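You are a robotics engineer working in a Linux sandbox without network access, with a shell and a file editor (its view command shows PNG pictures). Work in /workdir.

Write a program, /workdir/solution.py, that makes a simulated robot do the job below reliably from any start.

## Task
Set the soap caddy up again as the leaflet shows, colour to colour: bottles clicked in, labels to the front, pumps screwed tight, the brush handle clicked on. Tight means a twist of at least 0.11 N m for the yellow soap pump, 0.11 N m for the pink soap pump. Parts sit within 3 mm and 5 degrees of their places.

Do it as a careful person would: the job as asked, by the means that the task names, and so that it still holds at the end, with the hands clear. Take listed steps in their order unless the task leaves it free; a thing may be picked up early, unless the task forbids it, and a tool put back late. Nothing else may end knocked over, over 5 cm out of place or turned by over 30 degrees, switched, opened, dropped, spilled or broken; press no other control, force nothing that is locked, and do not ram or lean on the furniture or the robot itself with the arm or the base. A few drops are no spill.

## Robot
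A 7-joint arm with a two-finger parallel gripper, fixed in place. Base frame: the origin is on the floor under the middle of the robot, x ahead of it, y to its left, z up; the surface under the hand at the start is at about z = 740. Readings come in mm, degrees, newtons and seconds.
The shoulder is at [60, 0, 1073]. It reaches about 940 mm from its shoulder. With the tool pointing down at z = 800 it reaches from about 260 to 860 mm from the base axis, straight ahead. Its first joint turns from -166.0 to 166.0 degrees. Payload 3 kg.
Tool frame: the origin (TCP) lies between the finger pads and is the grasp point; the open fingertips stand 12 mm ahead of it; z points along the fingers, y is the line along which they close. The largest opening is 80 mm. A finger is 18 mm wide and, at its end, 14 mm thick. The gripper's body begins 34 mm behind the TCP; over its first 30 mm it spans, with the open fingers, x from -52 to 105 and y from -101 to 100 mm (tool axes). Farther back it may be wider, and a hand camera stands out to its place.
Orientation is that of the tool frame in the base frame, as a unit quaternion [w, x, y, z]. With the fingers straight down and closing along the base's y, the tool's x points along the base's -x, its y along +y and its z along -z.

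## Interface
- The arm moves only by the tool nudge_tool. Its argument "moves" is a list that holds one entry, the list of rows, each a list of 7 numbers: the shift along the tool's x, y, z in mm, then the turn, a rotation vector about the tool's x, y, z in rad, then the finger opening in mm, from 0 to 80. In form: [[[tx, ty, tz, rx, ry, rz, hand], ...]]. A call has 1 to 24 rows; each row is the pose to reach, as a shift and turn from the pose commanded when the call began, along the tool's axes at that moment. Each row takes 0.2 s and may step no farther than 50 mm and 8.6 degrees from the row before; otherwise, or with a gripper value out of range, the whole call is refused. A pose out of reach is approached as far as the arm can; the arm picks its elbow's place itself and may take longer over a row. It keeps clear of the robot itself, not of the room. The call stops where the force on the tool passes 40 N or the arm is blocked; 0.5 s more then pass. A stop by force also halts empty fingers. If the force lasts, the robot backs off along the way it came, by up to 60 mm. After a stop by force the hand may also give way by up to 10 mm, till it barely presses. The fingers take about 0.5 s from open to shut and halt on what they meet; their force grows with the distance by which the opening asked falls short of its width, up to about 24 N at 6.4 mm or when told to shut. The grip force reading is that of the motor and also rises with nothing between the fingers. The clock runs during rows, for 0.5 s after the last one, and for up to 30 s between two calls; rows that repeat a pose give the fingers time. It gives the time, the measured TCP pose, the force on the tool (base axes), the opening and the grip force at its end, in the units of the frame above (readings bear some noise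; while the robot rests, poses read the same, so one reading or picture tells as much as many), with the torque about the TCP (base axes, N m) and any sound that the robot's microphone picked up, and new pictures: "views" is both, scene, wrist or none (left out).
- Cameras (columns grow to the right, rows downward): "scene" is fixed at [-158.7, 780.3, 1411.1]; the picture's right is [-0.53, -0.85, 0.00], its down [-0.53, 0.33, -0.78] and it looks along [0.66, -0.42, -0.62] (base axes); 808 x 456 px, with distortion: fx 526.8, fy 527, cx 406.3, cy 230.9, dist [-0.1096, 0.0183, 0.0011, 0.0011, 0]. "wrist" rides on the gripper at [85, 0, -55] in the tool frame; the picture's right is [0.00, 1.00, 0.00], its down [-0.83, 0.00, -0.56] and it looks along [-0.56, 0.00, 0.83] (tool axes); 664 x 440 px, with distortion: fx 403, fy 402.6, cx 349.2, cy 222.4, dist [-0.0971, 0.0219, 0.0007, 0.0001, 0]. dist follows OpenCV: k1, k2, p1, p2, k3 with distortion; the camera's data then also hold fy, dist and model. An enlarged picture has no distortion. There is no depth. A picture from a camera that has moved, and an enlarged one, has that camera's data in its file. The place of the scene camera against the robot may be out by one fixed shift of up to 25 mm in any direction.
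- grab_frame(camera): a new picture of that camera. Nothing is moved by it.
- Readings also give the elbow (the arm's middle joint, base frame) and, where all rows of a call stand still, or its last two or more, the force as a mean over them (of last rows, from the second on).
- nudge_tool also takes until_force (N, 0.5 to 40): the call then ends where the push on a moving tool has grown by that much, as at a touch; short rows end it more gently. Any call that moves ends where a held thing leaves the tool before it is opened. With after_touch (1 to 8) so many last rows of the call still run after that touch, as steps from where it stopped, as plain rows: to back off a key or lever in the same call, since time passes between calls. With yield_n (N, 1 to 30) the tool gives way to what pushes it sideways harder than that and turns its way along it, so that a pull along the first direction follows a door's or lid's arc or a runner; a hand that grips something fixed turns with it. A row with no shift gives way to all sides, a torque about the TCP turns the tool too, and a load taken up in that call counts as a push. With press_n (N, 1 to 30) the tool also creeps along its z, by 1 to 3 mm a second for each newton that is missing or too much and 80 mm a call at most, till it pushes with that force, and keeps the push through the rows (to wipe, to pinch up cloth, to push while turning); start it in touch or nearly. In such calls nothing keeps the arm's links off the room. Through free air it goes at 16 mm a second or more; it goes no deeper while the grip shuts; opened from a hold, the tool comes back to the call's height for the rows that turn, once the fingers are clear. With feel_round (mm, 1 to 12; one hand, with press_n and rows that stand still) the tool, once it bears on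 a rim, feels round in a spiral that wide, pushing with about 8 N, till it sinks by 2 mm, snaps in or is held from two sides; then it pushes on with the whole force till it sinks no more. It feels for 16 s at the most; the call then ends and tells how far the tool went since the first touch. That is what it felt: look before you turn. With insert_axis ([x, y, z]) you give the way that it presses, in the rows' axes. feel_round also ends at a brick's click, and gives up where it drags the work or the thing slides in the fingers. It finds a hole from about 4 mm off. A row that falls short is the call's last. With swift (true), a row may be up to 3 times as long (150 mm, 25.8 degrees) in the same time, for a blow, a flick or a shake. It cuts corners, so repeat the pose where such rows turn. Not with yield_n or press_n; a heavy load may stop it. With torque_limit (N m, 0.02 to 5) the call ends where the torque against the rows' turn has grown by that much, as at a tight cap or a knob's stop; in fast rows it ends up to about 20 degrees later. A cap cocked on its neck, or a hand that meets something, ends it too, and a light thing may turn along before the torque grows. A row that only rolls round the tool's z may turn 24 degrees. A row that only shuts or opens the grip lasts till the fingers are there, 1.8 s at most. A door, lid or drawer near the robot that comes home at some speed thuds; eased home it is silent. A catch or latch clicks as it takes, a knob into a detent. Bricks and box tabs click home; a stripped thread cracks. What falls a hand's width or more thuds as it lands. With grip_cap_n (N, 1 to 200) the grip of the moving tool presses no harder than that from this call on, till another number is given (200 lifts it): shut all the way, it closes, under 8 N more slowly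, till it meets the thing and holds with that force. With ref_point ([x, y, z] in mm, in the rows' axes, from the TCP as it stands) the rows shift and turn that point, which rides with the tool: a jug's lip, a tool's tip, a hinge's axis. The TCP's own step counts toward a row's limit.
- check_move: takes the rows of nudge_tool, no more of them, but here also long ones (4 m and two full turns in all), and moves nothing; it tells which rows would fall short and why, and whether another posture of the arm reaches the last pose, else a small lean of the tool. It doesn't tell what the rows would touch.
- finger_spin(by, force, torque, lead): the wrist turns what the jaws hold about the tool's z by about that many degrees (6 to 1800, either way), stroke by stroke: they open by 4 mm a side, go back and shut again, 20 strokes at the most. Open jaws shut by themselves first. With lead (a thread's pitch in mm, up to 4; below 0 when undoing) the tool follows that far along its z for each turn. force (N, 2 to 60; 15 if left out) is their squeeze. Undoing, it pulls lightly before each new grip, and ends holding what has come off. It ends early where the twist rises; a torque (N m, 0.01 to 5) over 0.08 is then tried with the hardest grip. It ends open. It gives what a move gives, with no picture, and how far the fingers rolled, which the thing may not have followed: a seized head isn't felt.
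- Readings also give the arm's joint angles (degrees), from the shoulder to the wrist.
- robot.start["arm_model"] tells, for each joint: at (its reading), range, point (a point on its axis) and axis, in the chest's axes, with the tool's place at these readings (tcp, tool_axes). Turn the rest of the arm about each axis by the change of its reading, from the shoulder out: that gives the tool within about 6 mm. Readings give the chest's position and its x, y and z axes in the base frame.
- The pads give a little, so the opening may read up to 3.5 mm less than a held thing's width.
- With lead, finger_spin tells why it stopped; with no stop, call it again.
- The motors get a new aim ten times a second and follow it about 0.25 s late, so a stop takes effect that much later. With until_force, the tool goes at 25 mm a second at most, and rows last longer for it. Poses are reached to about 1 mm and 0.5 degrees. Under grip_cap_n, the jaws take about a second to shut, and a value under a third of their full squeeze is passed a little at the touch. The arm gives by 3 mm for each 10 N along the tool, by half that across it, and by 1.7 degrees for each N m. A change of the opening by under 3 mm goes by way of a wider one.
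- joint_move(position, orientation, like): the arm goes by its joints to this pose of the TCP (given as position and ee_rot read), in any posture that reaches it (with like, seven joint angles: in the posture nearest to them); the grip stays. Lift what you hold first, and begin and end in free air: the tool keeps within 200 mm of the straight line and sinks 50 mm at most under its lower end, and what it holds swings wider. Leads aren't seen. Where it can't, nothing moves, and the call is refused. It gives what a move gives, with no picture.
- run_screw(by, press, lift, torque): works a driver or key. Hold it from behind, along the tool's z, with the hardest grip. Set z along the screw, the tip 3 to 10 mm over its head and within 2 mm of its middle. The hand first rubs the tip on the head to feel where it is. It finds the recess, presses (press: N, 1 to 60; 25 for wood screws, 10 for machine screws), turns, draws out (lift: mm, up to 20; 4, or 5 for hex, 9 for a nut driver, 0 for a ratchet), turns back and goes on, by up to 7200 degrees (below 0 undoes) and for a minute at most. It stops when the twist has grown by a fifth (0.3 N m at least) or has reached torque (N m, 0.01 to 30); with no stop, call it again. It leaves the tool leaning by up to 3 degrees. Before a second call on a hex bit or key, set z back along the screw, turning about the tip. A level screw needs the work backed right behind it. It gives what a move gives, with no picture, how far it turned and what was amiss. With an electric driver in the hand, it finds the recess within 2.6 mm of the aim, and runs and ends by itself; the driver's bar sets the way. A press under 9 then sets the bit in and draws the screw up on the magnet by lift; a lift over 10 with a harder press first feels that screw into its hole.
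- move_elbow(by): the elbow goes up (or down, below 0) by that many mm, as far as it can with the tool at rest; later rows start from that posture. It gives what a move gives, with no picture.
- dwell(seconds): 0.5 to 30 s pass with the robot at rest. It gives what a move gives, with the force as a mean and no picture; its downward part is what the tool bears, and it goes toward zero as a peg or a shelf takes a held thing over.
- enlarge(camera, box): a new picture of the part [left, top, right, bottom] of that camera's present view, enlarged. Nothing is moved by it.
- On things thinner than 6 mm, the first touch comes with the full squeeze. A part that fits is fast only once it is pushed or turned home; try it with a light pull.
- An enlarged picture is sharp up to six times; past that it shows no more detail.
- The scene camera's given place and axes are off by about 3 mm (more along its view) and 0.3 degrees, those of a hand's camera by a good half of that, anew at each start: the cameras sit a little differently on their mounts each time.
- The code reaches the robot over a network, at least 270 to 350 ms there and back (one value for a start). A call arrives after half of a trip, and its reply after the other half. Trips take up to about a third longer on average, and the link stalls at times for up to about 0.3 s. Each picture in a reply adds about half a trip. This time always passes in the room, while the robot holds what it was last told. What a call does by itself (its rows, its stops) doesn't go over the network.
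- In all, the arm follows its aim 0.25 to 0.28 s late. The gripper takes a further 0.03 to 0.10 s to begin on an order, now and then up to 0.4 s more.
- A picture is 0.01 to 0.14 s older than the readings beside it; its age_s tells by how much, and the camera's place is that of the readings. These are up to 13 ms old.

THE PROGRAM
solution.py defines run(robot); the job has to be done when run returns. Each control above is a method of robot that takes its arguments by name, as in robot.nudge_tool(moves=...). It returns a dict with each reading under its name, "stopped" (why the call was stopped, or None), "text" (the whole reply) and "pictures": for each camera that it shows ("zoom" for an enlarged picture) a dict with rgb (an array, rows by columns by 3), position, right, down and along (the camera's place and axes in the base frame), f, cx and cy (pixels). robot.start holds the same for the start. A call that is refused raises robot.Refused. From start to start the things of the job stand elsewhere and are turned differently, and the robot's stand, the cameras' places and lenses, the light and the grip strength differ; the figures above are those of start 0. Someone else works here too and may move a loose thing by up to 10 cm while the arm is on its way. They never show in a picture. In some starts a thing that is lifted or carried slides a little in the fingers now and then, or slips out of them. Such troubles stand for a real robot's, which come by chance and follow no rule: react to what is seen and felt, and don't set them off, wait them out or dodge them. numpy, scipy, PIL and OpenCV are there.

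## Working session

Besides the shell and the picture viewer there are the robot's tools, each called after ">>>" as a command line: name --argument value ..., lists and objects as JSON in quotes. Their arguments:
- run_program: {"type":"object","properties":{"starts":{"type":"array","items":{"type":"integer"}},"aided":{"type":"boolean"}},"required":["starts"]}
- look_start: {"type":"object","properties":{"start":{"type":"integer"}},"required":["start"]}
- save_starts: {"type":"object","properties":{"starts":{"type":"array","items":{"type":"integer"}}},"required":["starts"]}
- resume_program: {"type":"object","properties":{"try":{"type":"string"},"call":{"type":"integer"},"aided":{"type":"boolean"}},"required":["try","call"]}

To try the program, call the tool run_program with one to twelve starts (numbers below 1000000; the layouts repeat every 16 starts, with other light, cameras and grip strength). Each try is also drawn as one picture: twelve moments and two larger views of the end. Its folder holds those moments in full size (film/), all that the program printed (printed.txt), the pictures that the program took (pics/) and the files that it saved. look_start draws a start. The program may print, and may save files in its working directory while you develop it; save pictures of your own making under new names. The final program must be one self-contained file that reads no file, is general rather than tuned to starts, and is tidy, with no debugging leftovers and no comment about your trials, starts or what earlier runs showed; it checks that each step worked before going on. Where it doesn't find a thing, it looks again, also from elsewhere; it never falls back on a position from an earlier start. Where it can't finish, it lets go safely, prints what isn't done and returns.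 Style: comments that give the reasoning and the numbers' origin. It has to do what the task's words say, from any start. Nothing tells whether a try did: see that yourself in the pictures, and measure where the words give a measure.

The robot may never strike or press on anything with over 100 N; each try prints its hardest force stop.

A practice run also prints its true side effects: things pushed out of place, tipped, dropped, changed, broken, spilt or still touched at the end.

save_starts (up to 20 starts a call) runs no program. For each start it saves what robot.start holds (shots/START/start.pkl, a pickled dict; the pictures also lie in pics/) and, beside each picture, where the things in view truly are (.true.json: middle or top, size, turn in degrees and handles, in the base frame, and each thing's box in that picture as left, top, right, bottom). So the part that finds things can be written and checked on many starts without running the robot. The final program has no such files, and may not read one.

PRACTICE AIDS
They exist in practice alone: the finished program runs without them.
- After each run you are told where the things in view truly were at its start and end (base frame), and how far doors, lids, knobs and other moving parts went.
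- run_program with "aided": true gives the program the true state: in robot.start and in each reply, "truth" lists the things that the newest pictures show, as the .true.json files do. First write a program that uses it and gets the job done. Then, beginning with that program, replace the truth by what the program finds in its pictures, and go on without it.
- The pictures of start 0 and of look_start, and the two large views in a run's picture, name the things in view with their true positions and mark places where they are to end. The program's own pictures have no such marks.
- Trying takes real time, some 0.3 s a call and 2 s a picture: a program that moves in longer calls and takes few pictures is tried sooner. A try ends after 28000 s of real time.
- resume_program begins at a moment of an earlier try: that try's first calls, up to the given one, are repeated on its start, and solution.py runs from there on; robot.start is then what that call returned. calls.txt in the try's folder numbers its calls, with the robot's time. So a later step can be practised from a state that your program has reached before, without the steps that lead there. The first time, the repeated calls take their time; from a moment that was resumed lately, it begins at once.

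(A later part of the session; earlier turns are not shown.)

```bash
cd /workdir; cmp solution.py tmp/final_056.py && echo same; wc -l dev/*.py; ls runs/057_start2045/pics | wc -l; cat tmp/t106.py; cat dev/h_work.py
```

```text
same
   224 dev/a_geom.py
    88 dev/b_things.py
   262 dev/c_arm.py
   405 dev/d_vision.py
    93 dev/dev.py
    81 dev/devfit.py
    12 dev/devjob.py
    27 dev/e1.py
    11 dev/e10.py
    24 dev/e11.py
     8 dev/e12.py
    28 dev/e13.py
    13 dev/e14.py
    25 dev/e15.py
    14 dev/e16.py
    22 dev/e2.py
    33 dev/e3.py
    27 dev/e4.py
    26 dev/e5.py
    27 dev/e6.py
    10 dev/e7.py
     8 dev/e8.py
    20 dev/e9.py
   172 dev/e_thing.py
     9 dev/ed.py
     7 dev/f1.py
    13 dev/f2.py
     8 dev/f3.py
    19 dev/f4.py
    16 dev/f5.py
   180 dev/f_plan.py
   328 dev/g_job.py
   628 dev/h_work.py
    33 dev/inject.py
    63 dev/lib0.py
    17 dev/lib1.py
    11 dev/note.py
    18 dev/ortho.py
    31 dev/rec.py
    16 dev/repics.py
    23 dev/replay.py
    15 dev/s1.py
    30 dev/shapes_dev.py
    12 dev/x1.py
    15 dev/x2.py
    14 dev/x3.py
  3166 total
118
exec(open('/workdir/dev/dev.py').read()); import numpy as np, cv2
ims=[cv2.imread(glob.glob('/workdir/runs/%s/pics/%03d_*.png'%(sys.argv[1],int(i)))[0]) for i in sys.argv[2:]]
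tile(ims,3,'a.png',1300)


# ---------------------------------------------------------------------------
# Handling
# ---------------------------------------------------------------------------

THREAD_TURN = 891.5                            # degrees from the thread's first catch to tight: 2.5 turns, nearly
THREAD_SINK = (COLLAR_LOOSE - COLLAR_TIGHT) / THREAD_TURN
SPOUT_AIM = 0.5                                # degrees short of the front, as the twist turns the bottle in its play
TIGHT = 0.11                                   # N m, as the task asks
AWKWARD = 10.0                                 # a plan's cost with the hand far aslant or close to things
TWIST_NOISE = 0.021                            # N m, the scatter of one reading


class Handler(Watcher):
    """Takes things, carries them and sets them down."""

    def choose(self, thing, goals=None, holds=None, ignoring=()):
        return next(self.room(thing, *ignoring).plans(thing, goals, holds), None)

    def approach(self, thing, grasp):
        """Brings the open fingers round a thing. It may have been moved while the arm was on its way, so
        there is a look from above everything and another from just before it."""
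        arm, before = self.arm, grasp.pose @ shift(z=-way_out(thing, grasp))
        self.grasp, self.sought = grasp, thing
        arm.asked, planned = spread(grasp.width), thing.pose @ before
        self.travel(above_all(planned))
        seen = thing.lifted                    # what fell has just been measured, and may lie behind something
        for near, pose in ((False, before), (True, grasp.pose)):
            views = [self.look()] + ([] if near else [self.look('scene')])
            self.review(views)
            if near or support(thing, views[:1], self.things.others(thing))[2] > 0.6:
                seen |= self.confirm(thing, views[0], mm=3 if near else 6)
            if not (thing.way_known or thing.spouted):     # a new guess at its front doesn't mean that it has turned
                thing.pose = min(thing.pose @ thing.lookalikes, key=lambda way: gap(planned, way @ before)[1])
            if max(np.divide(gap(planned, thing.pose @ before), (5, 15))) > 1:
                raise Trouble('the %s has shifted' % thing.name)
            if near and not seen or arm.creep(thing.pose @ pose):
                thing.forget()
                raise Trouble('something is in the way of the fingers or the view at the ' + thing.name)
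        arm.settle(thing.pose @ grasp.pose)

    def close_on(self, thing, grasp):
        """The pads give by up to 3.5 mm."""
        self.arm.grip(0.0)
        thing.lifted = self.arm.width > 1
        if not grasp.width - 5 < self.arm.width < grasp.width + 2.5:
            raise Trouble('the fingers closed to %.0f mm on the %s' % (self.arm.width, thing.name))

    def take(self, thing, grasp):
        arm = self.arm
        self.approach(thing, grasp)
        self.held, self.origin = thing, thing.pose
        thing.seated = thing.fast = False
        if not thing.lifted:
            thing.home = thing.pose
        self.in_hand = inverse(arm.pose) @ thing.pose
        self.close_on(thing, grasp)
        for rider in self.things.riders(thing):
            rider.forget()
        lying = inverse(arm.pose) @ thing.pose     # the pads have pushed it into their middle
        self.in_hand = shift(y=-(lying @ grasp.pose)[1, 3]) @ lying
        # 10 mm higher than need be, so that a thing that slides in the fingers doesn't drag its holder along.
        arm.reach(raised(arm.pose, self.room().headroom(thing, thing.pose) + 10), step=10)
        self.look_in_hand()
        if gap(lying, self.in_hand)[0] > 12 and thing.upright:
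            raise Trouble('the %s has slid too far in the fingers' % thing.name)

    def look_in_hand(self, again=False):
        """Measures how the thing lies in the hand now. Between flat pads it can slide, and turn about the
        line along which they close, but hardly move otherwise. If it is plainly not where it was, it is sought
        by its colours, and lower down and swung over, where its weight would take it. One picture tells
        little of distance, so such a pose has to fit much better to be believed; when the thing has missed
        its place or seems to have slid straight down, the scene camera is asked as well."""
        thing, arm, views = self.held, self.arm, [self.look(camera) for camera in ('wrist', 'scene')[:1 + again]]
        if not self.gripping():
            raise Trouble('the %s is not in the fingers' % thing.name)
        others, expected, sliding = self.things.others(thing), thing.pose, np.array([1, 0.5, 1, 0.2, 1, 0.2])

        def fitted(pose):
            thing.pose = pose
            fit({thing: leeway(2, 2, sliding)}, views, others, frame=arm.pose, reaches=(3, 2, 1.2, 0.7, 0.4, 0.3))
            colour, edge, _ = support(thing, views, others)
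            return edge * max(colour, edge), thing.pose        # in the hand's shadow the colours may be amiss

        quality, pose = fitted(expected)
        note('first', quality)
        if not again and max(fitted(raised(expected, -down))[0] for down in (8, 16, 24)) > quality + 0.12:
            return self.look_in_hand(again=True)
        if quality < 0.64 or again:
            evidence, free = Evidence(thing, views, others, None), np.floor(sliding)
            twists = evidence.random.normal(size=(1500, 6)) * leeway(8, 15, free)
            guesses = [evidence.climb(arm.pose @ twisted(twists) @ self.in_hand, free, 4, axes=arm.pose[:3, :3])[0]]
            guesses += [raised(arm.pose @ turn(Y, by) @ self.in_hand, -down)
                        for by in (0, 9, -9, 18, -18) for down in range(0, 31, 5) if down < 20 or not by]
            kept = max(quality, 0.45) + (0.04 if again else 0.2), pose if quality > 0.4 else expected
            pose = max([kept, *map(fitted, guesses)], key=lambda pair: pair[0])[1]
        thing.pose, self.in_hand = pose, inverse(arm.pose) @ pose
        note('in hand', thing.name, quality, twist_of(inverse(arm.pose) @ thing.pose @ inverse(expected) @ arm.pose) * [1, 1, 1, 57, 57, 57])
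        return views[0]

    def gripping(self):
        return self.arm.width > max(1, self.grasp.width - 8)

    def track(self, base, view):
        """Measures a thing that may have been nudged, and gives its move, which what stands in it shares.
        A part in the caddy is never more than a millimetre or two from its place, however often it is nudged."""
        things, others, before = self.things, self.things.others(base), base.pose
        if support(base, [view], others)[2] < 0.15:
            return np.eye(4)
        if base is not things.caddy:
            base.pose = shift(*(things.place_of(base) - before)[:2, 3] / 2) @ before
        self.refine(base, [view], STANDING, mm=3.5 if base is things.caddy else 1.0)
        moved = base.pose @ inverse(before)
        note('track', base.name, base.pose[:2, 3] - before[:2, 3], gap(before, base.pose)[1])
        for rider in things.riders(base):
            if rider is not self.held:
                rider.pose = moved @ rider.pose
        return moved

    def put(self, goal, bases=(), click=False):
        """Lowers the held thing into a pose, by feel for the last part. bases are the loose things that
        receive it, the lowest first, which are measured once more from close by."""
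        thing, arm = self.held, self.arm
        hover, arm.heard = self.room().headroom(thing, goal), []
        self.travel(raised(goal, hover) @ inverse(self.in_hand))
        for again in (False, True, True):
            view = self.look_in_hand(again)
            self.review([view])
            for base in bases:
                middle, moved = base.middle, self.track(base, view)
                goal = (moved if base is bases[0] else shift(*(base.middle - middle))) @ goal
            tool = goal @ inverse(self.in_hand)
            if max(gap(arm.pose, raised(tool, hover))) > 7:
                self.travel(raised(tool, hover))
            arm.reach(raised(tool, hover), step=10)
            if hover > 18:
                arm.creep(raised(tool, 12))
            if self.seat(goal, click):
                thing.pose, thing.seated, thing.fast = goal, bool(bases), click
                return self.let_go()
            arm.reach(raised(arm.pose, tool[2, 3] + hover - arm.pose[2, 3]), step=8)
        raise Trouble('the %s does not go into its place' % thing.name)

    def seat(self, goal, click):
        """Presses the held thing home and tells whether it is there. A catch takes 3 to 6 N to snap."""
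        thing, arm = self.held, self.arm

        def on_rim():
            high = (arm.pose @ self.in_hand - goal)[2, 3]
            note('seat', thing.name, 'high', high, (arm.pose @ self.in_hand - goal)[:2, 3], arm.reading['force'], arm.heard)
            return high > thing.depth / 2 and not (click and arm.snapped)

        if lowest(thing.shape, goal) < TABLE + 1:  # on the bare table there is no rim to miss
            arm.creep(raised(goal, -4) @ inverse(self.in_hand), step=2)
            return True
        arm.press(6 if click else 4)
        if on_rim():                           # or so it seems, if it has slid down in the fingers
            self.look_in_hand(again=True)
            if on_rim():
                arm.press(8, feel_round=3)
        for force in (11, 16):
            if click and not arm.snapped and not on_rim():
                arm.press(force, rows=8)
        return arm.snapped if click else not on_rim()

    def let_go(self):
        """Opens, draws the fingers back off the thing, and looks where it has come to rest."""
        thing, arm = self.held, self.arm
        back = way_out(thing, Grasp(inverse(self.in_hand), self.grasp.width, 0))
        arm.grip(spread(self.grasp.width))
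        self.held, thing.views = None, []
        arm.reach(arm.pose @ shift(z=-back), step=15)
        thing.fast = thing.fast and arm.snapped
        self.confirm(thing, self.look(), mm=3)

    def free_spots(self, thing, needed=()):
        """A few free places on the table: in easy reach, not far from a thing, well in from the edge, and out of
        the way of the hand and the wrist at the poses that are needed next."""
        spots, shoulder = self.table.points[::8, ::8][self.table.seen[::8, ::8]], self.kinematics.shoulder
        size = max(50, thing.shape.radius - 10)
        spots = spots[(self.table.margin(spots) > size + 40) & (abs(np.hypot(*(spots - shoulder).T[:2]) - 580) < 130)]
        free = self.room(thing).space(spots, TABLE)
        for tool, back in itertools.product(needed, range(0, 301, 50)):
            free = np.minimum(free, np.hypot(*(spots - apply(tool, -back * Z)).T[:2]) - 80)
        far = np.abs(np.linalg.norm(spots - thing.middle, axis=1) - 100)
        cost = far / 8 - np.minimum(free, 2.8 * size) - np.minimum(self.table.margin(spots), 220) / 2
        return [spots[k] for k in np.argsort(cost) if free[k] > size + 15][:4]

    def resting_places(self, thing, tilt, needed):
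        """Where a thing may wait at some tilt: on the table, or a pump upright in the stand or loosely on its
        bottle. One that is to lie has its top point across the arm, from where the wrist can stand it up."""
        things = self.things
        if tilt or thing.height == TABLE:
            tipped = turn(Y, -tilt) @ turn(Z, -heading(thing.pose[2, :3]) if thing.tilt < 165 else 0)
            yaws = (-120, -90, -60, 60, 90, 120) if tilt == thing.tilt else range(0, 360, 30)
            return [resting(thing.shape, turn(Z, heading(spot - self.kinematics.shoulder) + yaw) @ tipped, spot)
                    for spot in self.free_spots(thing, needed) for yaw in yaws]
        if not thing.spouted:
            return []
        bottle = things.bottles[thing.colour]
        around = self.room(thing, things.stand, bottle)
        places = things.hangs(thing) + ([raised(bottle.pose, COLLAR_LOOSE)] if bottle.fast else [])
        return [place @ S for place in places for S in turns(24) if around.clearance(thing.shape, [place @ S]) > 3]

    def set_aside(self, thing, needed=()):
        """Puts a thing where it is easier to take, and as near upright as can well be: what is upside down is
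        first turned on its side. The more often it has been moved, the more it counts to get it upright. Tells
        whether there was a way to."""
        options = []
        for tilt in [0] + [60, 90] * int(thing.tilt > 115) + [thing.tilt] * (not thing.upright):
            goals = self.resting_places(thing, tilt, needed)
            plan = goals and self.choose(thing, goals)
            if plan:
                options.append((plan.cost + AWKWARD * tilt / 140 * (1 + 2 * thing.waits), plan))
        if options:
            plan = min(options, key=lambda option: option[0])[1]
            thing.waits += 1
            note('aside', thing.name, np.array([p.cost for _, p in options]), plan.goal[:3, 3], angle(plan.goal[:3, 2], Z), plan.grasp.width)
            self.take(thing, plan.grasp)
            self.put(plan.goal)
        return bool(options)

    def know(self, thing):
        """Makes sure of a thing's pose and of which way it faces. Where the sides that the camera can get at
        don't tell, the thing is moved to a free place, or else what stands in the way of that."""
        if self.study(thing):
            return
        loose = self.things.loose()
        moved = thing in loose and (self.set_aside(thing) or self.make_room(thing, self.things.loose(thing)))
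        if not (moved and self.study(thing)):
            raise Trouble('it does not show which way the %s faces' % thing.name)

    def make_room(self, thing, movable, goals=None, cost=np.inf):
        """Sets aside the first of some things without which a thing could be taken at less than a cost."""
        for other in movable:
            plan = self.choose(thing, goals, ignoring=[other, *self.things.riders(other)])
< truncated lines 291-409 >
...rt.name, part.off(things.place_of(part)), quality, [round(q, 2) for q, _ in found])
            if things.in_place(part) or len(closer) == 2:
                break
            closer.append(self.look_at(part, part.views[-2:]))
        if quality < 0.45:
            part.forget()
            raise Trouble('the %s does not show in its place' % part.name)
        if things.in_place(part):
            self.set_level(part)

    @staticmethod
    def sits_on(pump, bottle):
        if pump.pose is None or bottle.pose is None:
            return False
        x, y, z = apply(inverse(bottle.pose), pump.pose[:3, 3])
        return np.hypot(x, y) < 5 and abs(z - COLLAR_LOOSE) < 12

    def started(self, pump, bottle):
        return self.sits_on(pump, bottle) and pump in self.turned and pump not in self.astray

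    def start_pump(self, pump, bottle):
        """The thread catches wherever the pump is set on, so the spout starts as far round from the front as
        the thread will turn it. A pump that is on already is undone first."""
        for _ in range(14):
            if not self.sits_on(pump, bottle) or self.turned.get(pump, 0) <= 0:
                break
            self.stroke(pump, bottle, -20 - self.turned[pump])
            sunk = self.read_thread(pump, bottle)
            if sunk > max(0, self.turned[pump]) + 180:
                self.turned[pump] = sunk
        else:
            raise Trouble('the %s does not come off' % pump.name)
        self.turned.pop(pump, None)
        self.astray.discard(pump)
        self.facing.discard(pump)
        if self.sits_on(pump, bottle):
            self.measure_spout(pump, bottle)
        start = self.thread + SPOUT_AIM
        for _ in range(3):                     # the pads may turn the fluted collar by some degrees as they close
            self.bring(pump, [bottle.pose @ shift(z=COLLAR_LOOSE) @ turn(Z, start)], [self.things.caddy, bottle])
            self.turned[pump] = 0.0
            if abs(wrap(self.measure_spout(pump, bottle) - start)) < 3:
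                break

    def read_thread(self, pump, bottle):
        """Measures a pump on its bottle, and tells by its height how many degrees it has gone down the thread.
        Which way it faces is known better from the wrist's turning than from so close a view."""
        view, way = self.look(), pump.pose[:3, :3]
        for base in (self.things.caddy, bottle):
            self.track(base, view)
        self.confirm(pump, view, mm=3)
        self.refine(pump, [view], np.array([0.3, 0.3, 1, 0.1, 0.1, 0]))
        pump.pose[:3, :3] = way
        note('thread', self.turned[pump], (bottle.pose[2, 3] + COLLAR_LOOSE - pump.pose[2, 3]) / THREAD_SINK, heading(pump.pose[:3, 0]), heading(bottle.pose[:3, 0]))
        return (bottle.pose[2, 3] + COLLAR_LOOSE - pump.pose[2, 3]) / THREAD_SINK

    def plan_stroke(self, pump, wanted):
        """The grasp, clear of the spout and along the pump's axis, from which the wrist turns farthest."""
        room, options = self.room(pump), []
        steps = np.copysign(np.arange(0, min(300, abs(wanted) + 15), 15), wanted)
        low, high = self.kinematics.limits[:, 6]
        for yaw in (90, 270, 65, 115, 245, 295):
            grasp = grasps((0, 0, 17.5), 34, [yaw], leans=[0], backs=[0])[0]
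            tools = pump.pose @ grasp.pose @ np.array([turn(Z, by) for by in steps])
            (q,), (spare,) = self.kinematics.solve(tools[:1])
            if spare > 5 and room.visit(tools[0], grasp, 55, 3) < np.inf:
                free = [low + 12 < q[6] + by < high - 12 and room.clearance(hand(spread(34)), [tool]) > 5
                        for by, tool in zip(steps, tools)]
                options.append((min(abs(wanted), 15 * ((free + [False]).index(False) - 1)), grasp))
        by, grasp = max(options, key=lambda option: option[0], default=(0, None))
        if by <= 0:
            raise Trouble('there is no room to turn the ' + pump.name)
        return grasp, np.copysign(by, wanted)

    def stroke(self, pump, bottle, wanted):
        """Takes a pump by its collar and turns it along its thread by as much of so many degrees as the wrist
        allows. Tells whether it came to be tight."""
        self.know(pump)
        arm, pump.fast = self.arm, False
        self.pressed.pop(bottle, None)
        sunk = THREAD_SINK * np.clip(self.turned[pump], 0, THREAD_TURN)
        pump.pose = shift(*bottle.pose[:3, 3]) @ shift(z=COLLAR_LOOSE - sunk) @ turn(Z, heading(pump.pose[:3, 0]))
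        grasp, by = self.plan_stroke(pump, wanted)
        tool, arm.asked = pump.pose @ grasp.pose, spread(grasp.width)
        self.travel(above_all(tool))
        if arm.creep(tool):
            pump.forget()
            raise Trouble('the fingers touched the ' + pump.name)
        arm.settle(tool)
        self.close_on(pump, grasp)
        start, stopped, count = arm.pose, False, self.turned[pump]
        if by < 0:
            self.roll(-6, 1.5)
            self.roll(by + 6, 10)
        else:                                  # a stop comes a quarter of a second late: short rows near the end
            ends = np.clip(self.thread + np.array([-np.inf, -120, -12, 12, np.inf]) - count, 0, by)
            stopped = any(map(self.roll, np.diff(ends), (10, 4, 1, 4)))
        rolled = wrap(heading(start[:3, 0]) - heading(arm.pose[:3, 0]) - by / 2) + by / 2
        self.turned[pump] += rolled
        pump.pose, pump.views = pump.pose @ turn(Z, -rolled) @ shift(z=-THREAD_SINK * rolled), []
        note('stroke', by, self.turned[pump], stopped, arm.reading['force'], arm.reading['wrist_torque'], arm.heard)
        tight = stopped and self.tighten()
        arm.grip(spread(grasp.width))
        arm.reach(above_all(arm.aim), step=25)
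        return tight

    def roll(self, by, step):
        """Turns clockwise, seen from above, and sinks with the thread; tells whether the twist rose."""
        while abs(by) > 0.1:
            part = np.clip(by, -24 * step, 24 * step)
            rows = min(24, int(np.ceil(abs(part) / step)))
            twists = np.arange(1, rows + 1)[:, None] / rows * [0, 0, part * THREAD_SINK, 0, 0, np.radians(part)]
            if self.arm.nudge(twists, **({'torque_limit': TIGHT + TWIST_NOISE} if by > 0 else {})):
                return True
            by -= part
        return False

    def tighten(self):
        """Goes on in steps of 0.6 degrees, each worth up to 0.2 N m, till the twist is enough beyond doubt.
        The pads may slip at little more than is asked; then it takes the mean of many readings to tell."""
        felt = []
        for _ in range(24):
            self.arm.nudge([[0, 0, 0, 0, 0, np.radians(0.6)]] * 2)
            felt.append(self.arm.twist)
            counts = np.arange(1, len(felt) + 1)
            if (np.cumsum(felt[::-1]) / counts > TIGHT + 4 * TWIST_NOISE / np.sqrt(counts)).any():
                note('tighten', np.array(felt))
                return True
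        note('not tight', np.array(felt))
        return False

    def screw(self, pump, bottle):
        """Turns the pump down stroke by stroke till it is tight. It has to come off again if it doesn't sink
        with its turning, or jams on the way."""
        for _ in range(12):
            tight = self.stroke(pump, bottle, max(60, self.thread + 30 - self.turned[pump]))
            sunk, turned = self.read_thread(pump, bottle), self.turned[pump]
            # One picture tells the height to 3 mm, or a whole turn; the wrist's count is the finer check.
            if sunk < min(turned, THREAD_TURN) - 450 or tight and turned < THREAD_TURN - 90:
                self.astray.add(pump)
                raise Trouble('the %s does not follow its thread' % pump.name)
            if tight:
                pump.fast = True
                return self.threads.append(turned)
        raise Trouble('the %s does not get tight' % pump.name)

    @staticmethod
    def spout_off(pump, bottle):
        return wrap(heading(pump.pose[:3, 0]) - heading(bottle.pose[:3, 0]))

    def measure_spout(self, pump, bottle, earlier=()):
        """Looks from two more sides how far round from the bottle's front the spout stands."""
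        views = list(earlier)
        for _ in range(2):
            views.append(self.look_at(pump, views))
        self.review(views)
        pump.views = views
        self.refine(bottle, views, STANDING, mm=1.5)
        for _ in range(2):                     # the colours find the spout to 2 degrees, its edges to one
            self.tell_way(pump)
            self.refine(pump, views, mm=3)
        note('spout', self.spout_off(pump, bottle), self.thread)
        return self.spout_off(pump, bottle)

    def check_spout(self, pump, bottle):
        """If the tight pump's spout is astray, it has to be started anew. Of the task's 5 degrees, 2 are kept
        for the error of the measuring; near that limit the spout is looked at twice."""
        for again, limit in ((False, 2), (True, 3)):
            short = self.measure_spout(pump, bottle, pump.views if again else ())
            note('tight', short, self.thread)
            if abs(short - SPOUT_AIM) < limit:
                return self.facing.add(pump)
        self.astray.add(pump)
        raise Trouble('the spout is %.0f degrees off' % short)

    def click_again(self, bottle, pump):
        """Handling a pump makes its bottle's catch pop open, so the bottle is taken from the side, under the
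        pump, and pressed home again. A catch that still holds stays silent. The pads also square the bottle up,
        to within a degree; its play in the socket takes up a part of what the spout is off."""
        arm = self.arm
        holds = [g for z, cost in ((78, 0), (68, 0.5), (84, 1)) for g in grasps(
            (0, 0, z), 54, range(0, 360, 90), cost, leans=(38, -38, 46, -46, 54, -54, 62, -62), backs=(14, 20, 26))]
        plan = self.choose(bottle, holds=holds)
        if not plan:
            raise Trouble('there is no way to press the ' + bottle.name)
        note('side', plan.cost, np.degrees(yaw_and_tilt(plan.grasp.pose)[1]), plan.grasp.pose[:3, 3])
        self.approach(bottle, plan.grasp)
        share = np.clip(self.spout_off(pump, bottle) / 1.5, -1.5, 3)
        square = self.things.place_of(bottle) @ turn(Z, 1 - share) @ inverse(bottle.pose)
        arm.reach(square @ arm.aim)
        arm.heard = []
        self.close_on(bottle, plan.grasp)
        for force in (7, 12, 17):
            if not arm.snapped:
                arm.press(force, rows=8)
                note('again', force, arm.reading['force'], arm.heard)
        arm.grip(spread(plan.grasp.width))
        arm.reach(arm.pose @ shift(z=-way_out(bottle, plan.grasp)), step=10)
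        if arm.snapped or not arm.heard:
            self.pressed[bottle] = arm.pops
        for thing in (bottle, pump):
            thing.pose, thing.views = square @ thing.pose, []
        self.review([self.look()])

    def inspect(self):
        """Measures the finished caddy from three sides."""
        things, views = self.things, []
        for _ in range(3):
            views.append(self.look_at(things.caddy, views, distance=400, above=45))
        self.review(views)
        self.refine(things.caddy, views)
        for part in things.parts:
            self.measure(part, views)
        self.inspected = True

    def steps(self):
        """Looking comes first, then the leaflet's order."""
        things, at, partial = self.things, self.things.in_place, functools.partial
        pairs, stand = list(zip(things.pumps.values(), things.bottles.values())), things.stand

        def placing(thing, done, base=None, click=False):
            return Step('%s %s' % (thing.name, 'clicked in place' if click else 'in place'), done,
                        partial(self.set_in, thing, base, click))

        def found(thing):                      # the job can be done without the leaflet and the stand
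            spare = thing in (things.leaflet, stand) and self.failures[thing.name + ' found'] > 1
            return spare or thing.pose is not None and (thing.way_known or not thing.spouted)

        steps = [Step('the table looked over', lambda: self.calibrated, self.look_round)]
        steps += [Step(thing.name + ' found', partial(found, thing), partial(self.know, thing)) for thing in things.all]
        steps += [placing(thing, lambda t=thing: at(t) and (t.seated or t is not things.rack), base)
                  for thing, base in ((things.rack, None), (things.sponge, things.rack), (things.head, None))]
        steps += [placing(bottle, lambda p=pump, b=bottle: at(b) and (b.fast or self.sits_on(p, b)), click=True)
                  for pump, bottle in pairs]
        for pump, bottle in pairs:
            steps += [Step(pump.name + ' on its bottle', partial(self.started, pump, bottle),
                           partial(self.start_pump, pump, bottle)),
                      Step(pump.name + ' tight', lambda p=pump: p.fast, partial(self.screw, pump, bottle)),
                      Step(pump.name + ' facing the front', lambda p=pump: p in self.facing,
                           partial(self.check_spout, pump, bottle))]
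        steps += [Step(bottle.name + ' still clicked in', lambda b=bottle: self.pressed.get(b) == self.arm.pops,
                       partial(self.click_again, bottle, pump)) for pump, bottle in pairs]
        steps.append(placing(things.handle, lambda: at(things.handle) and things.handle.fast, things.head, True))
        return steps + [
            Step(stand.name + ' back in its place', lambda: stand.home is None or stand.near(stand.home, 25, 12),
                 lambda: self.bring(stand, stand.home @ stand.same)),
            Step('the result checked', lambda: self.inspected, self.inspect)]

    def work(self):
        """Always does the first step that isn't done, so that what comes undone is made good. It gives up
        when a step has failed nine times, and tells which steps are left."""
        steps = self.steps()
        for _ in range(100):
            step = next((step for step in steps if not step.done()), None)
            if step is None or self.failures[step.name] == 9:
                break
            self.inspected, self.sought = False, None
            try:
                step.do()
            except Exception as trouble:       # also a refused call or a failed fit: the hand has to be freed
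                print('%s: %s' % (step.name, trouble))
                if self.sought and self.failures[step.name]:
                    self.sought.spoilt.append(self.grasp)
                self.free_hand()
            self.failures[step.name] += not step.done()
            note('done', step.name, step.done())
        self.free_hand()
        return [step.name for step in steps if not step.done()]


def run(robot):
    missing = Job(robot).work()
    print('Not done: ' + ', '.join(missing) if missing else 'The caddy is set up.')
```

View /workdir/runs/057_start2045/film.png

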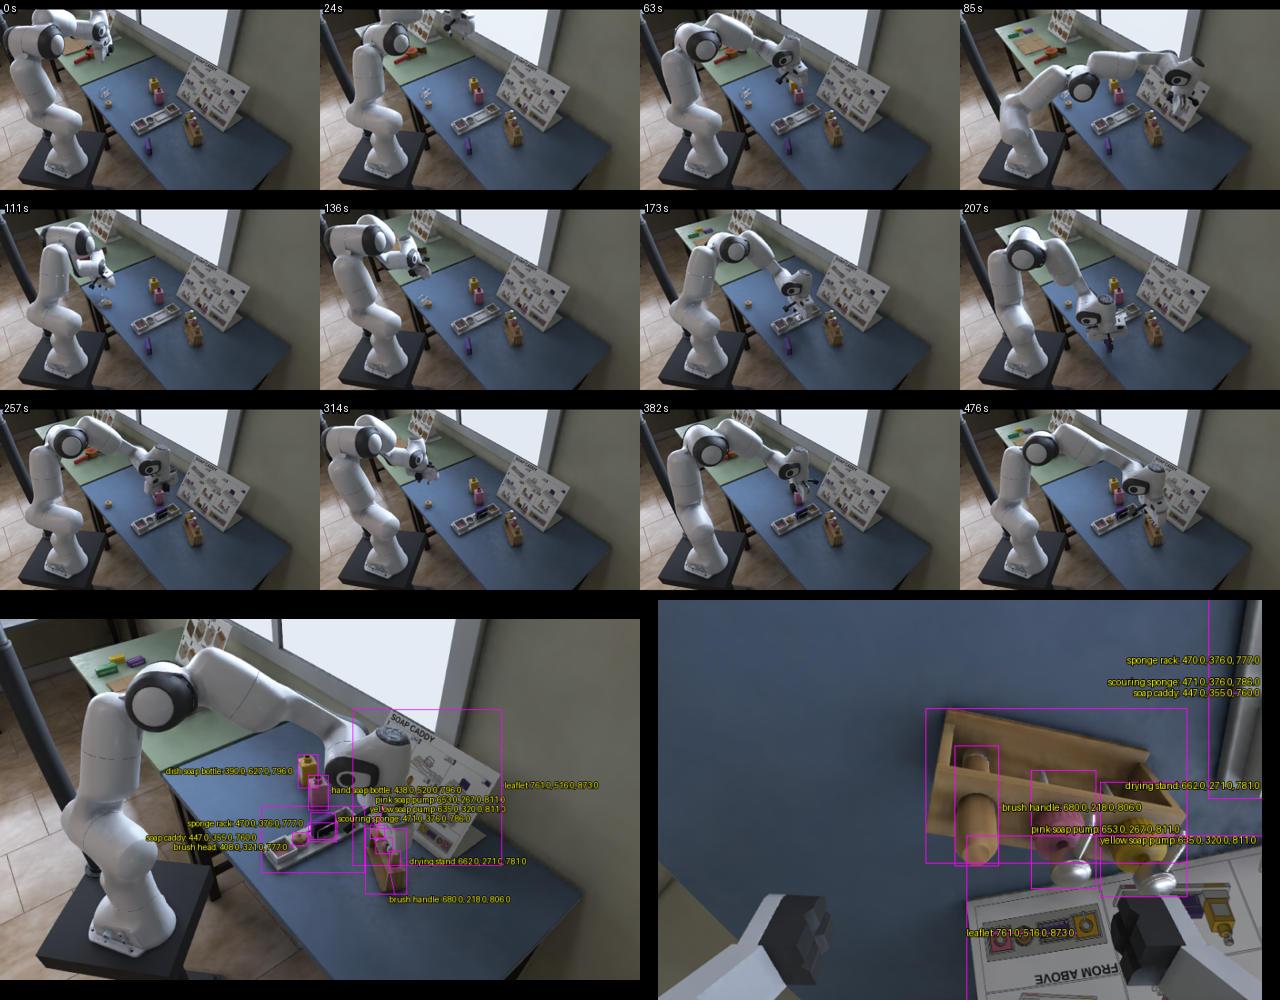

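```bash
cd /workdir; sed -n 236,362p dev/h_work.py; ls runs/057_start2045/pics | tail -40; tail -50 runs/057_start2045/calls.txt
```

```text
        for other in movable:
            plan = self.choose(thing, goals, ignoring=[other, *self.things.riders(other)])
            if plan and plan.cost < cost:
                places = [thing.pose] if goals is None else [thing.pose, plan.goal]
                if self.set_aside(other, [place @ plan.grasp.pose for place in places]):
                    return True
        return False

    def bring(self, thing, goals, bases=(), click=False):
        """Takes a thing to one of the goal poses. If no one grasp serves well at both ends, a loose part that is
        in the way is moved first, or the thing itself is set down and taken anew. For a thing that has fallen
        right beside it, even the stand is moved."""
        things = self.things
        self.know(thing)
        plan = self.choose(thing, goals)
        cost, loose = plan.cost if plan else np.inf, things.loose(thing, *bases)
        if cost > AWKWARD:
            if self.make_room(thing, [other for other in loose if other.waits < 2], goals, cost - AWKWARD / 2) \
                    or not (plan and thing.upright) and self.set_aside(thing):
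                plan = self.choose(thing, goals)
            elif not plan and not thing.upright:
                self.make_room(thing, loose + things.others(thing, things.leaflet, things.caddy, *things.parts))
        if not plan:                           # something may have been made out wrongly from afar
            for other in things.loose():
                if not other.seen_closely:
                    other.forget()
            raise Trouble('there is no way yet to take the %s to its place' % thing.name)
        note('plan', thing.name, plan.cost, 'tilt', np.degrees(yaw_and_tilt(plan.grasp.pose)[1]), plan.grasp.pose[:3, 3])
        self.take(thing, plan.grasp)
        self.put(plan.goal, bases, click)

    def put_back(self):
        """Sets the held thing down where it came from, or else on a free place of the table, or at the last
        where it is. What has missed the stand's narrow hole once isn't tried there again."""
        arm, thing = self.arm, self.held
        thing.pose = arm.pose @ self.in_hand
        spare = [resting(thing.shape, thing.pose, spot) for spot in self.free_spots(thing)]
        for goal in [self.origin, *spare, None]:
            if not self.held or not self.gripping():
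                return
            try:
                if goal is None:
                    arm.creep(raised(arm.pose, TABLE - lowest(thing.shape, arm.pose @ self.in_hand)))
                else:
                    arm.creep(raised(arm.pose, self.room().headroom(thing, arm.pose @ self.in_hand) + 20))
                    self.put(goal)
            except Exception as trouble:       # whatever went wrong, the next place is tried
                print('putting the %s back: %s' % (thing.name, trouble))

    def free_hand(self):
        """After trouble: lets go safely, and takes the hand up above everything."""
        arm = self.arm
        if self.held:
            self.put_back()
        if self.held:
            self.held.pose = arm.pose @ self.in_hand
            self.held.forget()
            self.held = None
        if arm.asked == 0:
            arm.grip(spread(arm.width))
        if lowest(hand(OPEN), arm.pose) < ABOVE_ALL - 5:
            arm.move(arm.pose @ shift(z=-40), step=10)
            arm.move(above_all(arm.pose), step=25)
        arm.grip(OPEN)


# ---------------------------------------------------------------------------
# The job
# ---------------------------------------------------------------------------

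Step = collections.namedtuple('Step', 'name done do')


class Job(Handler):
    def __init__(self, robot):
        super().__init__(robot)
        self.threads = [THREAD_TURN] * 2       # and then each turning that made a pump tight
        self.turned = {}                       # degrees, for each pump that sits on its bottle's thread
        self.astray = set()                    # pumps that are to come off again
        self.facing = set()                    # pumps that were seen to face the front once they were tight
        self.pressed = {}                      # for each bottle, the pops heard until it was last pressed home
        self.inspected, self.failures = False, collections.Counter()

    @property
    def thread(self):
        """Now and then a thread catches some degrees late, so a single measurement mustn't count."""
        return np.median(self.threads)

    def set_in(self, thing, base=None, click=False):
        """A part that goes on or into another loose part is centred on where that one really is."""
        things = self.things
        goal, bases = things.place_of(thing), [things.caddy]
        if base:
            goal = shift(*((base.middle - apply(things.place_of(base), base.shape.middle)) * [1, 1, 0])) @ goal
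            bases.append(base)
        # A rack that leans stays so between the pads. On the table it comes to stand level, and is easy to see.
        if thing is things.rack and things.caddy.covers(thing.middle):
            for part in filter(lambda part: thing.covers(part.middle), (things.sponge, thing)):
                self.set_aside(part)
        self.bring(thing, goal @ thing.same, bases, click)
        if not click:                          # with no catch to be heard, only pictures tell that it sits well
            first = self.look_at(thing)
            self.measure(thing, [first, self.look_at(thing, [first])])

    def measure(self, part, views):
        """Measures a part at its place, free to be off in any way. One that seems to be off is looked at from up
        to two more sides before that is believed."""
        things, closer = self.things, []
        start = shift(*(things.place_of(part) - part.pose)[:3, 3]) @ part.pose

        def fitted(pose):
            part.pose = pose
            for _ in range(1 if pose is start else 2):
                fit({part: leeway(1.5, 2, TUMBLED)}, part.views, things.others(part))
            return self.borne_out(part, part.views) + 0.03 * things.in_place(part), part.pose

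        while True:
            part.views = views + closer
            found = [fitted(pose) for pose in [start] + things.askew(part)]
            quality, part.pose = max(found, key=lambda pair: pair[0])
            note('measure', part.name, part.off(things.place_of(part)), quality, [round(q, 2) for q, _ in found])
            if things.in_place(part) or len(closer) == 2:
                break
            closer.append(self.look_at(part, part.views[-2:]))
        if quality < 0.45:
            part.forget()
            raise Trouble('the %s does not show in its place' % part.name)
164_wrist.json
164_wrist.png
169_wrist.json
169_wrist.png
173_wrist.json
173_wrist.png
180_wrist.json
180_wrist.png
184_wrist.json
184_wrist.png
190_wrist.json
190_wrist.png
193_wrist.json
193_wrist.png
194_scene.json
194_scene.png
197_wrist.json
197_wrist.png
201_wrist.json
201_wrist.png
206_wrist.json
206_wrist.png
212_wrist.json
212_wrist.png
216_wrist.json
216_wrist.png
221_wrist.json
221_wrist.png
224_wrist.json
224_wrist.png
228_wrist.json
228_wrist.png
231_scene.json
231_scene.png
232_wrist.json
232_wrist.png
236_wrist.json
236_wrist.png
240_wrist.json
240_wrist.png
166 321.3 s nudge_tool
167 321.6 s grab_frame
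168 324.1 s nudge_tool
169 325.3 s nudge_tool
170 327.0 s nudge_tool
171 327.3 s grab_frame
172 327.9 s check_move
173 329.1 s nudge_tool
174 332.8 s nudge_tool
175 333.1 s grab_frame
176 334.5 s nudge_tool
177 336.3 s nudge_tool
178 340.4 s nudge_tool
179 341.4 s nudge_tool
180 343.0 s nudge_tool
181 343.4 s grab_frame
182 344.0 s check_move
183 345.6 s nudge_tool
184 348.2 s nudge_tool
185 348.6 s grab_frame
186 349.1 s check_move
187 353.2 s nudge_tool
188 357.2 s nudge_tool
189 357.5 s grab_frame
190 358.1 s check_move
191 361.6 s nudge_tool
192 361.9 s grab_frame
193 362.5 s check_move
194 366.0 s nudge_tool
195 369.4 s nudge_tool
196 369.7 s grab_frame
197 381.3 s nudge_tool
198 381.6 s grab_frame
199 382.1 s grab_frame
200 382.9 s check_move
201 384.0 s nudge_tool
202 386.8 s nudge_tool
203 387.2 s grab_frame
204 387.7 s check_move
205 391.8 s nudge_tool
206 395.8 s nudge_tool
207 396.1 s grab_frame
208 408.1 s nudge_tool
209 419.6 s nudge_tool
210 431.6 s nudge_tool
211 442.9 s nudge_tool
212 453.7 s nudge_tool
213 464.3 s nudge_tool
214 474.8 s nudge_tool
215 475.9 s nudge_tool
```

```bash
cd /workdir; cat dev/g_job.py
```

```text
# ---------------------------------------------------------------------------
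# Looking, and keeping track of where everything is
# ---------------------------------------------------------------------------

def leeway(mm, degrees, freedom):
    return np.repeat([mm, np.radians(degrees)], 3) * freedom


class Watcher:
    """Moves the hand through free air, takes pictures and keeps the things' poses up to date."""

    def __init__(self, robot):
        self.robot, self.arm, self.things = robot, Arm(robot), Things()
        self.kinematics = self.arm.kinematics
        pictures = robot.start['pictures']
        self.cameras = {'wrist': Camera(pictures['wrist'], 2, 0.2), 'scene': Camera(pictures['scene'], 20, 0.3)}
        self.held = self.in_hand = self.sought = self.grasp = self.table = None
        self.calibrated = False
        self.first_view = self.view(pictures['scene'], 'scene')

    def room(self, *but):
        return Room(self.things.others(self.held, *but), self.kinematics, self.first_view.given[:3, 3])

    def view(self, picture, camera):
        opening = float(round(self.arm.width))
        if camera == 'wrist':                  # the pads' ridges stand 2 mm proud
            parts = [(fingers(max(0.0, opening - 3)), self.arm.pose), (fingers(opening), self.arm.pose)]
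        else:
            parts = [(hand(opening), self.arm.pose), (self.kinematics.body(self.arm.joints), np.eye(4))]
        return View(picture, self.cameras[camera], parts)

    def look(self, camera='wrist'):
        """A picture of its own, since one that comes with a move may be from before the arm stood still."""
        reply = self.robot.grab_frame(camera=camera)
        self.arm.listen(reply)
        if self.held:
            self.held.pose = self.arm.pose @ self.in_hand
        return self.view(reply['pictures'][camera], camera)

    def travel(self, goal, floor=ABOVE_ALL):
        """Goes to a pose by a clear way. The empty hand crosses above everything, since things may have been
        moved; a held thing is carried no higher than it has to be, as long as all things' places are known."""
        arm = self.arm
        solids = [(hand(float(round(arm.width))), np.eye(4))]
        if self.held:
            solids.append((self.held.shape, self.in_hand))
            floor = TABLE + 15 if self.things.others() == self.things.all else floor
        arm.lift_elbow()
        if abs(arm.joints[2]) > 70 and not self.held:
            self.repose(goal)
        for last in (bool(self.held), True):
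            for legs, path in itertools.islice(self.room().routes(arm.pose, arm.joints, goal, solids, floor), 6):
                if arm.can_follow(path):
                    for pose, turning in legs:
                        if max(abs(turning), *gap(arm.aim, pose)) > 2:
                            arm.reach(pose, turning=turning, step=35 if self.held else 48)
                    return
            if last:
                raise Trouble('there is no clear way for the ' + (self.held.name if self.held else 'hand'))
            self.repose(goal)

    def repose(self, goal):
        """Where no straight way leads, or the shoulder is wound up, the arm goes by its joints to a plain posture
        on the goal's side, high enough for the 50 mm that such a move may sink."""
        arm, shoulder = self.arm, self.kinematics.shoulder
        high = ABOVE_ALL + 170
        plain = tool_pose(shoulder * [1, 1, 0] + 560 * unit((goal[:3, 3] - shoulder) * [1, 1, 0]) + high * Z,
                          yaw_and_tilt(goal)[0])
        arm.move(above_all(arm.pose), step=25)
        for remedy in (arm.unwind, lambda: arm.move(shift(*(plain - arm.pose)[:3, 3] / 2) @ arm.pose)):
            arm.move(raised(arm.pose, max(0, high - arm.pose[2, 3])))
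            if lowest(hand(OPEN), arm.pose) < ABOVE_ALL + 50:
                remedy()
        arm.by_joints(plain, self.kinematics.solve([plain])[0][0])

    def survey(self, again=False):
        """Pictures from 540 mm of all of the table that is in reach; other ones the second time."""
        top = self.table or TableTop([self.first_view])
        offsets = top.points[top.inside > 0] - self.kinematics.shoulder
        offsets = offsets[np.hypot(*offsets.T[:2]) < 800]
        centre = heading(offsets.mean(0))
        # A picture reaches some 35 degrees round to each side.
        span = np.clip(np.percentile(wrap(heading(offsets.T) - centre), [3, 97]) + [18, -18], [-45, 20], [-20, 45])
        views = []
        for k, azimuth in enumerate(centre + np.linspace(*span, 5)):
            radius, elevation = ((560, 76), (780, 64))[(k + again) % 2]
            target = self.kinematics.shoulder * [1, 1, 0] + apply(turn(Z, azimuth), [radius, 0, TABLE])
            self.travel(eye_pose(target, azimuth, elevation, 540), floor=1060)
            views.append(self.look())
        return views

    def refine(self, thing, views, freedom=None, mm=6.0):
        """Fits a thing by its edges. One that stands on the table or in the caddy is level; one that hangs in
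        the stand or on another part may lean a little. How high and aslant a fallen one lies only shows from
        two sides."""
        if freedom is None:
            sides = [view.pose[:3, 3] - thing.middle for view in views]
            if thing.upright:
                freedom = STANDING if np.abs(LEVELS - thing.pose[2, 3]).min() < 0.01 else RESTING
            else:
                freedom = TUMBLED if max(angle(side, sides[-1]) for side in sides) > 25 else RESTING
        fit({thing: leeway(mm, 2 * mm, freedom)}, views, self.things.others(thing),
            reaches=(4, 2.5, 1.5, 1, 0.6, 0.4)[0 if mm > 3 else 2:])

    def borne_out(self, thing, views, enough=0.5):
        """A figure from 0 to 1; a true pose gets over 0.75, a false one seldom over 0.55."""
        colour, edge, shown = support(thing, views, self.things.others(thing))
        return colour * edge * min(1.0, shown / enough)

    def search(self, thing, views):
        """Tries the likely poses, then upright ones anywhere, then any at all. Tells whether it was found."""
        evidence = Evidence(thing, views, self.things.others(thing), None if thing.printed else self.table)
        size, things = max(10.0, thing.shape.radius / 5), self.things
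        astray = thing is things.rack and thing.lifted and not thing.seated

        def rounds():
            yield thing.likely + self.usual_places(thing), None
            close = [view for view in views if astray and np.linalg.norm(view.pose[:3, 3] - things.caddy.middle) < 400]
            if len(close) > 1:
                wires = WireEvidence(thing, close, things.others(thing), things.caddy)
                yield from (([wires.best()], TUMBLED) for _ in range(3))
            # The search is a random one and may get stuck, so it is repeated. What is never held can't have fallen.
            for stands in (True, not thing.holds) * 2:
                poses = evidence.guesses(2500, thing.height) if stands else evidence.guesses(9000)
                freedom, keep = (STANDING, 40) if stands else (TUMBLED, 120)
                if len(poses):
                    yield [evidence.climb(poses, freedom, size, keep)[0]], freedom

        best, best_pose = 0.55, None
        for poses, freedom in rounds():
            for thing.pose in poses:
                for _ in range(2):
                    thing.pose = which_way(thing, views, self.things.others(thing))[0]
                    self.refine(thing, views, freedom)
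                    if thing.printed:
                        self.slide(thing, views)
                quality = self.borne_out(thing, views)
                # The caddy's rims and shadows bear out a rack that isn't there by up to 0.78.
                if thing is things.rack and not thing.seated and things.caddy.covers(thing.middle):
                    quality = (quality - 0.23) * astray
                if thing in things.parts and things.leaflet.covers(thing.middle, margin=-10 if thing.lifted else 10):
                    quality = 0                # only its picture
                if quality > best:
                    best, best_pose = quality, thing.pose
            if best > 0.72:
                break
        thing.pose, thing.views = best_pose, [view for view in views if view.camera is self.cameras['wrist']]
        if best_pose is not None:
            self.set_level(thing)
        return best_pose is not None

    def slide(self, thing, views):
        """The leaflet's long edges don't tell where it is along them, and the wall behind is as grey as it is."""
        poses, qualities = [thing.pose @ shift(x) for x in np.arange(-90, 91, 2.5)], []
        for thing.pose in poses:
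            qualities.append(self.borne_out(thing, views))
        thing.pose = poses[np.argmax(qualities)]

    def usual_places(self, thing):
        """Besides the stand, a part may be in its place already; a pump also loosely."""
        things = self.things
        if thing not in things.parts or things.caddy.pose is None:
            return things.hangs(thing)
        rises = (0, COLLAR_LOOSE - COLLAR_TIGHT) if thing.spouted else (0,)
        return things.hangs(thing) + [raised(things.place_of(thing), by) for by in rises] + things.askew(thing)

    def set_level(self, thing):
        """A thing found within the fit's error of standing on the table or in the caddy does stand there. The
        sponge looks the same upside down: if it lies, it is taken to have turned as little as can be."""
        if thing is self.things.sponge:
            ways = thing.pose, thing.pose @ about(thing.shape.middle * Z, turn(Y, 180))
            fell = thing.likely and 60 < thing.tilt < 120
            thing.pose = min(ways, key=lambda pose: gap(pose, thing.likely[0])[1] if fell else -pose[2, 2])
        floor = min(LEVELS, key=lambda z: abs(thing.pose[2, 3] - z))
        if thing.tilt < 5 and abs(thing.pose[2, 3] - floor) < 3 and thing.height == TABLE:
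            level = turn(Z, heading(thing.pose[:3, 0]))
            thing.pose = shift(*(thing.middle - apply(level, thing.shape.middle))[:2], floor) @ level

    def look_at(self, thing, earlier=(), distance=250, above=0):
        """A close picture from above everything: from a side that shows the thing well and is unlike
        those of the earlier views."""
        room, middle, options = self.room(), thing.middle + above * Z, []
        others, points = self.things.others(thing), apply(thing.pose, thing.shape.skin[::20])
        sides = [unit(view.pose[:3, 3] - middle) for view in earlier]
        for azimuth, elevation in itertools.product(range(0, 360, 30), (56, 42, 72)):
            pose = eye_pose(middle, azimuth, elevation, distance)
            lacking = max(0, ABOVE_ALL - lowest(hand(OPEN), pose)) / np.sin(np.radians(elevation))
            pose = eye_pose(middle, azimuth, elevation, distance + lacking)
            eye = (pose @ HAND_CAMERA)[:3, 3]
            hidden = np.zeros(len(points), bool)
            for other in others:
                hidden |= other.shape.hides(*(apply(inverse(other.pose), p) for p in (points, eye)))
            new = min([angle(eye - middle, side) for side in sides] + [60])
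            degrees = gap(self.arm.pose, pose)[1]
            options.append((3 * hidden.mean() - new / 20 + abs(elevation - 54) / 40 + degrees / 400, pose))
        reach, postures = room.reach([pose for _, pose in options], back=0)
        for k in np.argsort([cost for cost, _ in options] + reach)[:12]:
            pose = options[k][1]
            if reach[k] < np.inf and room.clearance(hand(OPEN), [pose]) > 15 and room.arm_clear([postures[k]]):
                self.travel(pose)
                return self.look()
        raise Trouble('there is no place from which to look at the ' + thing.name)

    def tell_way(self, thing):
        """Turns a thing's pose to where its label, spout or dark side is, if its views show that. A spout is
        too thin to be told from afar."""
        pose, lead = which_way(thing, thing.views, self.things.others(thing))
        note('way', thing.name, lead)
        sure = thing.seen_closely and lead > 0.35 if thing.spouted else lead > 0.25
        if sure or not thing.way_known:
            thing.pose, thing.way_known = pose, sure
        return thing.way_known

    def find(self, thing):
        """Looks for a thing from where the hand is, then over the whole table, then again from elsewhere.
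        What seems to be it is looked at closely from two sides."""
        for attempt in range(3):
            views = [self.look('scene')] + (self.survey(again=attempt == 2) if attempt else [self.look()])
            if not self.search(thing, views) and not self.suspect(thing, views):
                if attempt == 2 or not thing.lifted or thing not in self.things.parts:
                    continue
                thing.pose = self.things.place_of(thing)       # on the caddy it is hardest to make out from afar
            close = [self.look_at(thing)]
            close.append(self.look_at(thing, close))
            thing.forget()
            if self.search(thing, close):
                return
        raise Trouble('the %s is not to be found' % thing.name)

    def suspect(self, thing, views):
        """Takes the best match by colour alone as a place worth a closer look."""
        evidence = Evidence(thing, views, self.things.others(thing), self.table)
        poses = evidence.guesses(6000)
        if len(poses):
            pose, score = evidence.climb(poses, TUMBLED)
            thing.pose = pose if score > 0.25 else None
        return thing.pose is not None

    def study(self, thing):
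        """Makes sure of a thing's pose, and tells whether it could also be seen which way it faces."""
        if thing.pose is None:
            self.find(thing)
        for _ in range(3):
            if thing.way_known or self.tell_way(thing):
                return True
            self.confirm(thing, self.look_at(thing, thing.views))
        return self.tell_way(thing)

    def confirm(self, thing, view, mm=6.0):
        """Betters a thing's pose by a new close view, and tells whether that shows enough of it to do so.
        It is trouble if the thing isn't there any more."""
        before = thing.pose
        if support(thing, [view], self.things.others(thing))[2] < 0.3:
            return False
        self.refine(thing, [view], mm=mm)
        if not thing.way_known:
            thing.pose = which_way(thing, thing.views + [view], self.things.others(thing))[0]
        if self.borne_out(thing, [view], enough=0.3) < 0.42:
            thing.pose = before
            thing.forget()
            raise Trouble('the %s is not where it was' % thing.name)
        sight = unit(thing.middle - view.pose[:3, 3])
        moved = np.linalg.norm(np.cross(sight, thing.middle - apply(before, thing.shape.middle))) > 2.7
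        thing.views = [view] if moved else thing.views + [view]
        self.refine(thing, thing.views[-3:], mm=2)
        return True

    def review(self, views):
        """Forgets whatever the views plainly show not to be in its place; that is trouble. From very near, a
        millimetre of error looks as bad as that; from afar, only the bare table tells."""
        def missing(thing, view):
            others, distance = self.things.others(thing), np.linalg.norm(view.pose[:3, 3] - thing.middle)
            if distance < 150 or distance > 450 and not vacated(thing, view, others):
                return False
            colour, edge, shown = support(thing, [view], others)
            return edge < 0.6 if distance > 450 else shown > 0.5 and (colour < 0.45 or edge < 0.35)

        gone = [thing for thing in self.things.others(self.held) if any(missing(thing, view) for view in views)]
        for thing in gone:
            thing.forget()
        if gone:
            raise Trouble('moved: ' + ', '.join(thing.name for thing in gone))

    def look_round(self):
        """Finds everything, then corrects both cameras' places by the things' edges."""
        things = self.things
        views = self.survey()
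        self.table = TableTop(views)
        for thing in things.all:
            thing.forget()
        if not self.search(things.leaflet, views):
            self.search(things.leaflet, views + [self.look('scene')])
        if not self.search(things.caddy, views):
            views += self.survey(again=True)
            if not self.search(things.caddy, views):
                raise Trouble('the caddy is not to be found')
        for thing in things.all:
            if thing.pose is None:
                self.search(thing, views)
        # Seen from all sides, the caddy only stays in one place if the hand's camera is where it is taken to be.
        close = []
        for _ in range(4):
            close.append(self.look_at(things.caddy, close, distance=330))
        standing = [thing for thing in things.others(things.leaflet) if thing.pose[2, 3] == TABLE]
        fit({thing: leeway(5, 5, STANDING) for thing in standing}, views + close, things.others(*standing),
            [self.cameras['wrist']], reaches=(3, 2, 1.5, 1, 0.6, 0.4))
        for thing in things.others():
            if self.borne_out(thing, close) > 0.6:
                thing.views += close
            if thing not in standing:
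                self.refine(thing, thing.views)
        self.place_scene_camera(self.look('scene'))
        self.calibrated = True

    def place_scene_camera(self, view):
        """It may be out by 25 mm: first the shift that suits the colours best, then the edges."""
        known, camera = self.things.others(), view.camera
        shifts = twisted(np.c_[list(itertools.product(range(-28, 29, 4), repeat=3)), np.zeros((15 ** 3, 3))])
        shifts = shifts[np.linalg.norm(shifts[:, :3, 3], axis=1) < 31]
        colours = view.unexplained([], None)
        best = shifts[sum(thing.marks.score(shifts @ thing.pose, view, colours) for thing in known).argmax()]
        camera.correction = shift(*(-best[:3, 3] @ view.given[:3, :3]))
        fit({thing: np.zeros(6) for thing in known if not thing.printed}, [view], [self.things.leaflet][:
            self.things.leaflet in known], [camera], reaches=(4, 3, 2, 1.5))
        if self.things.leaflet in known:
            self.refine(self.things.leaflet, self.things.leaflet.views + [view])
```

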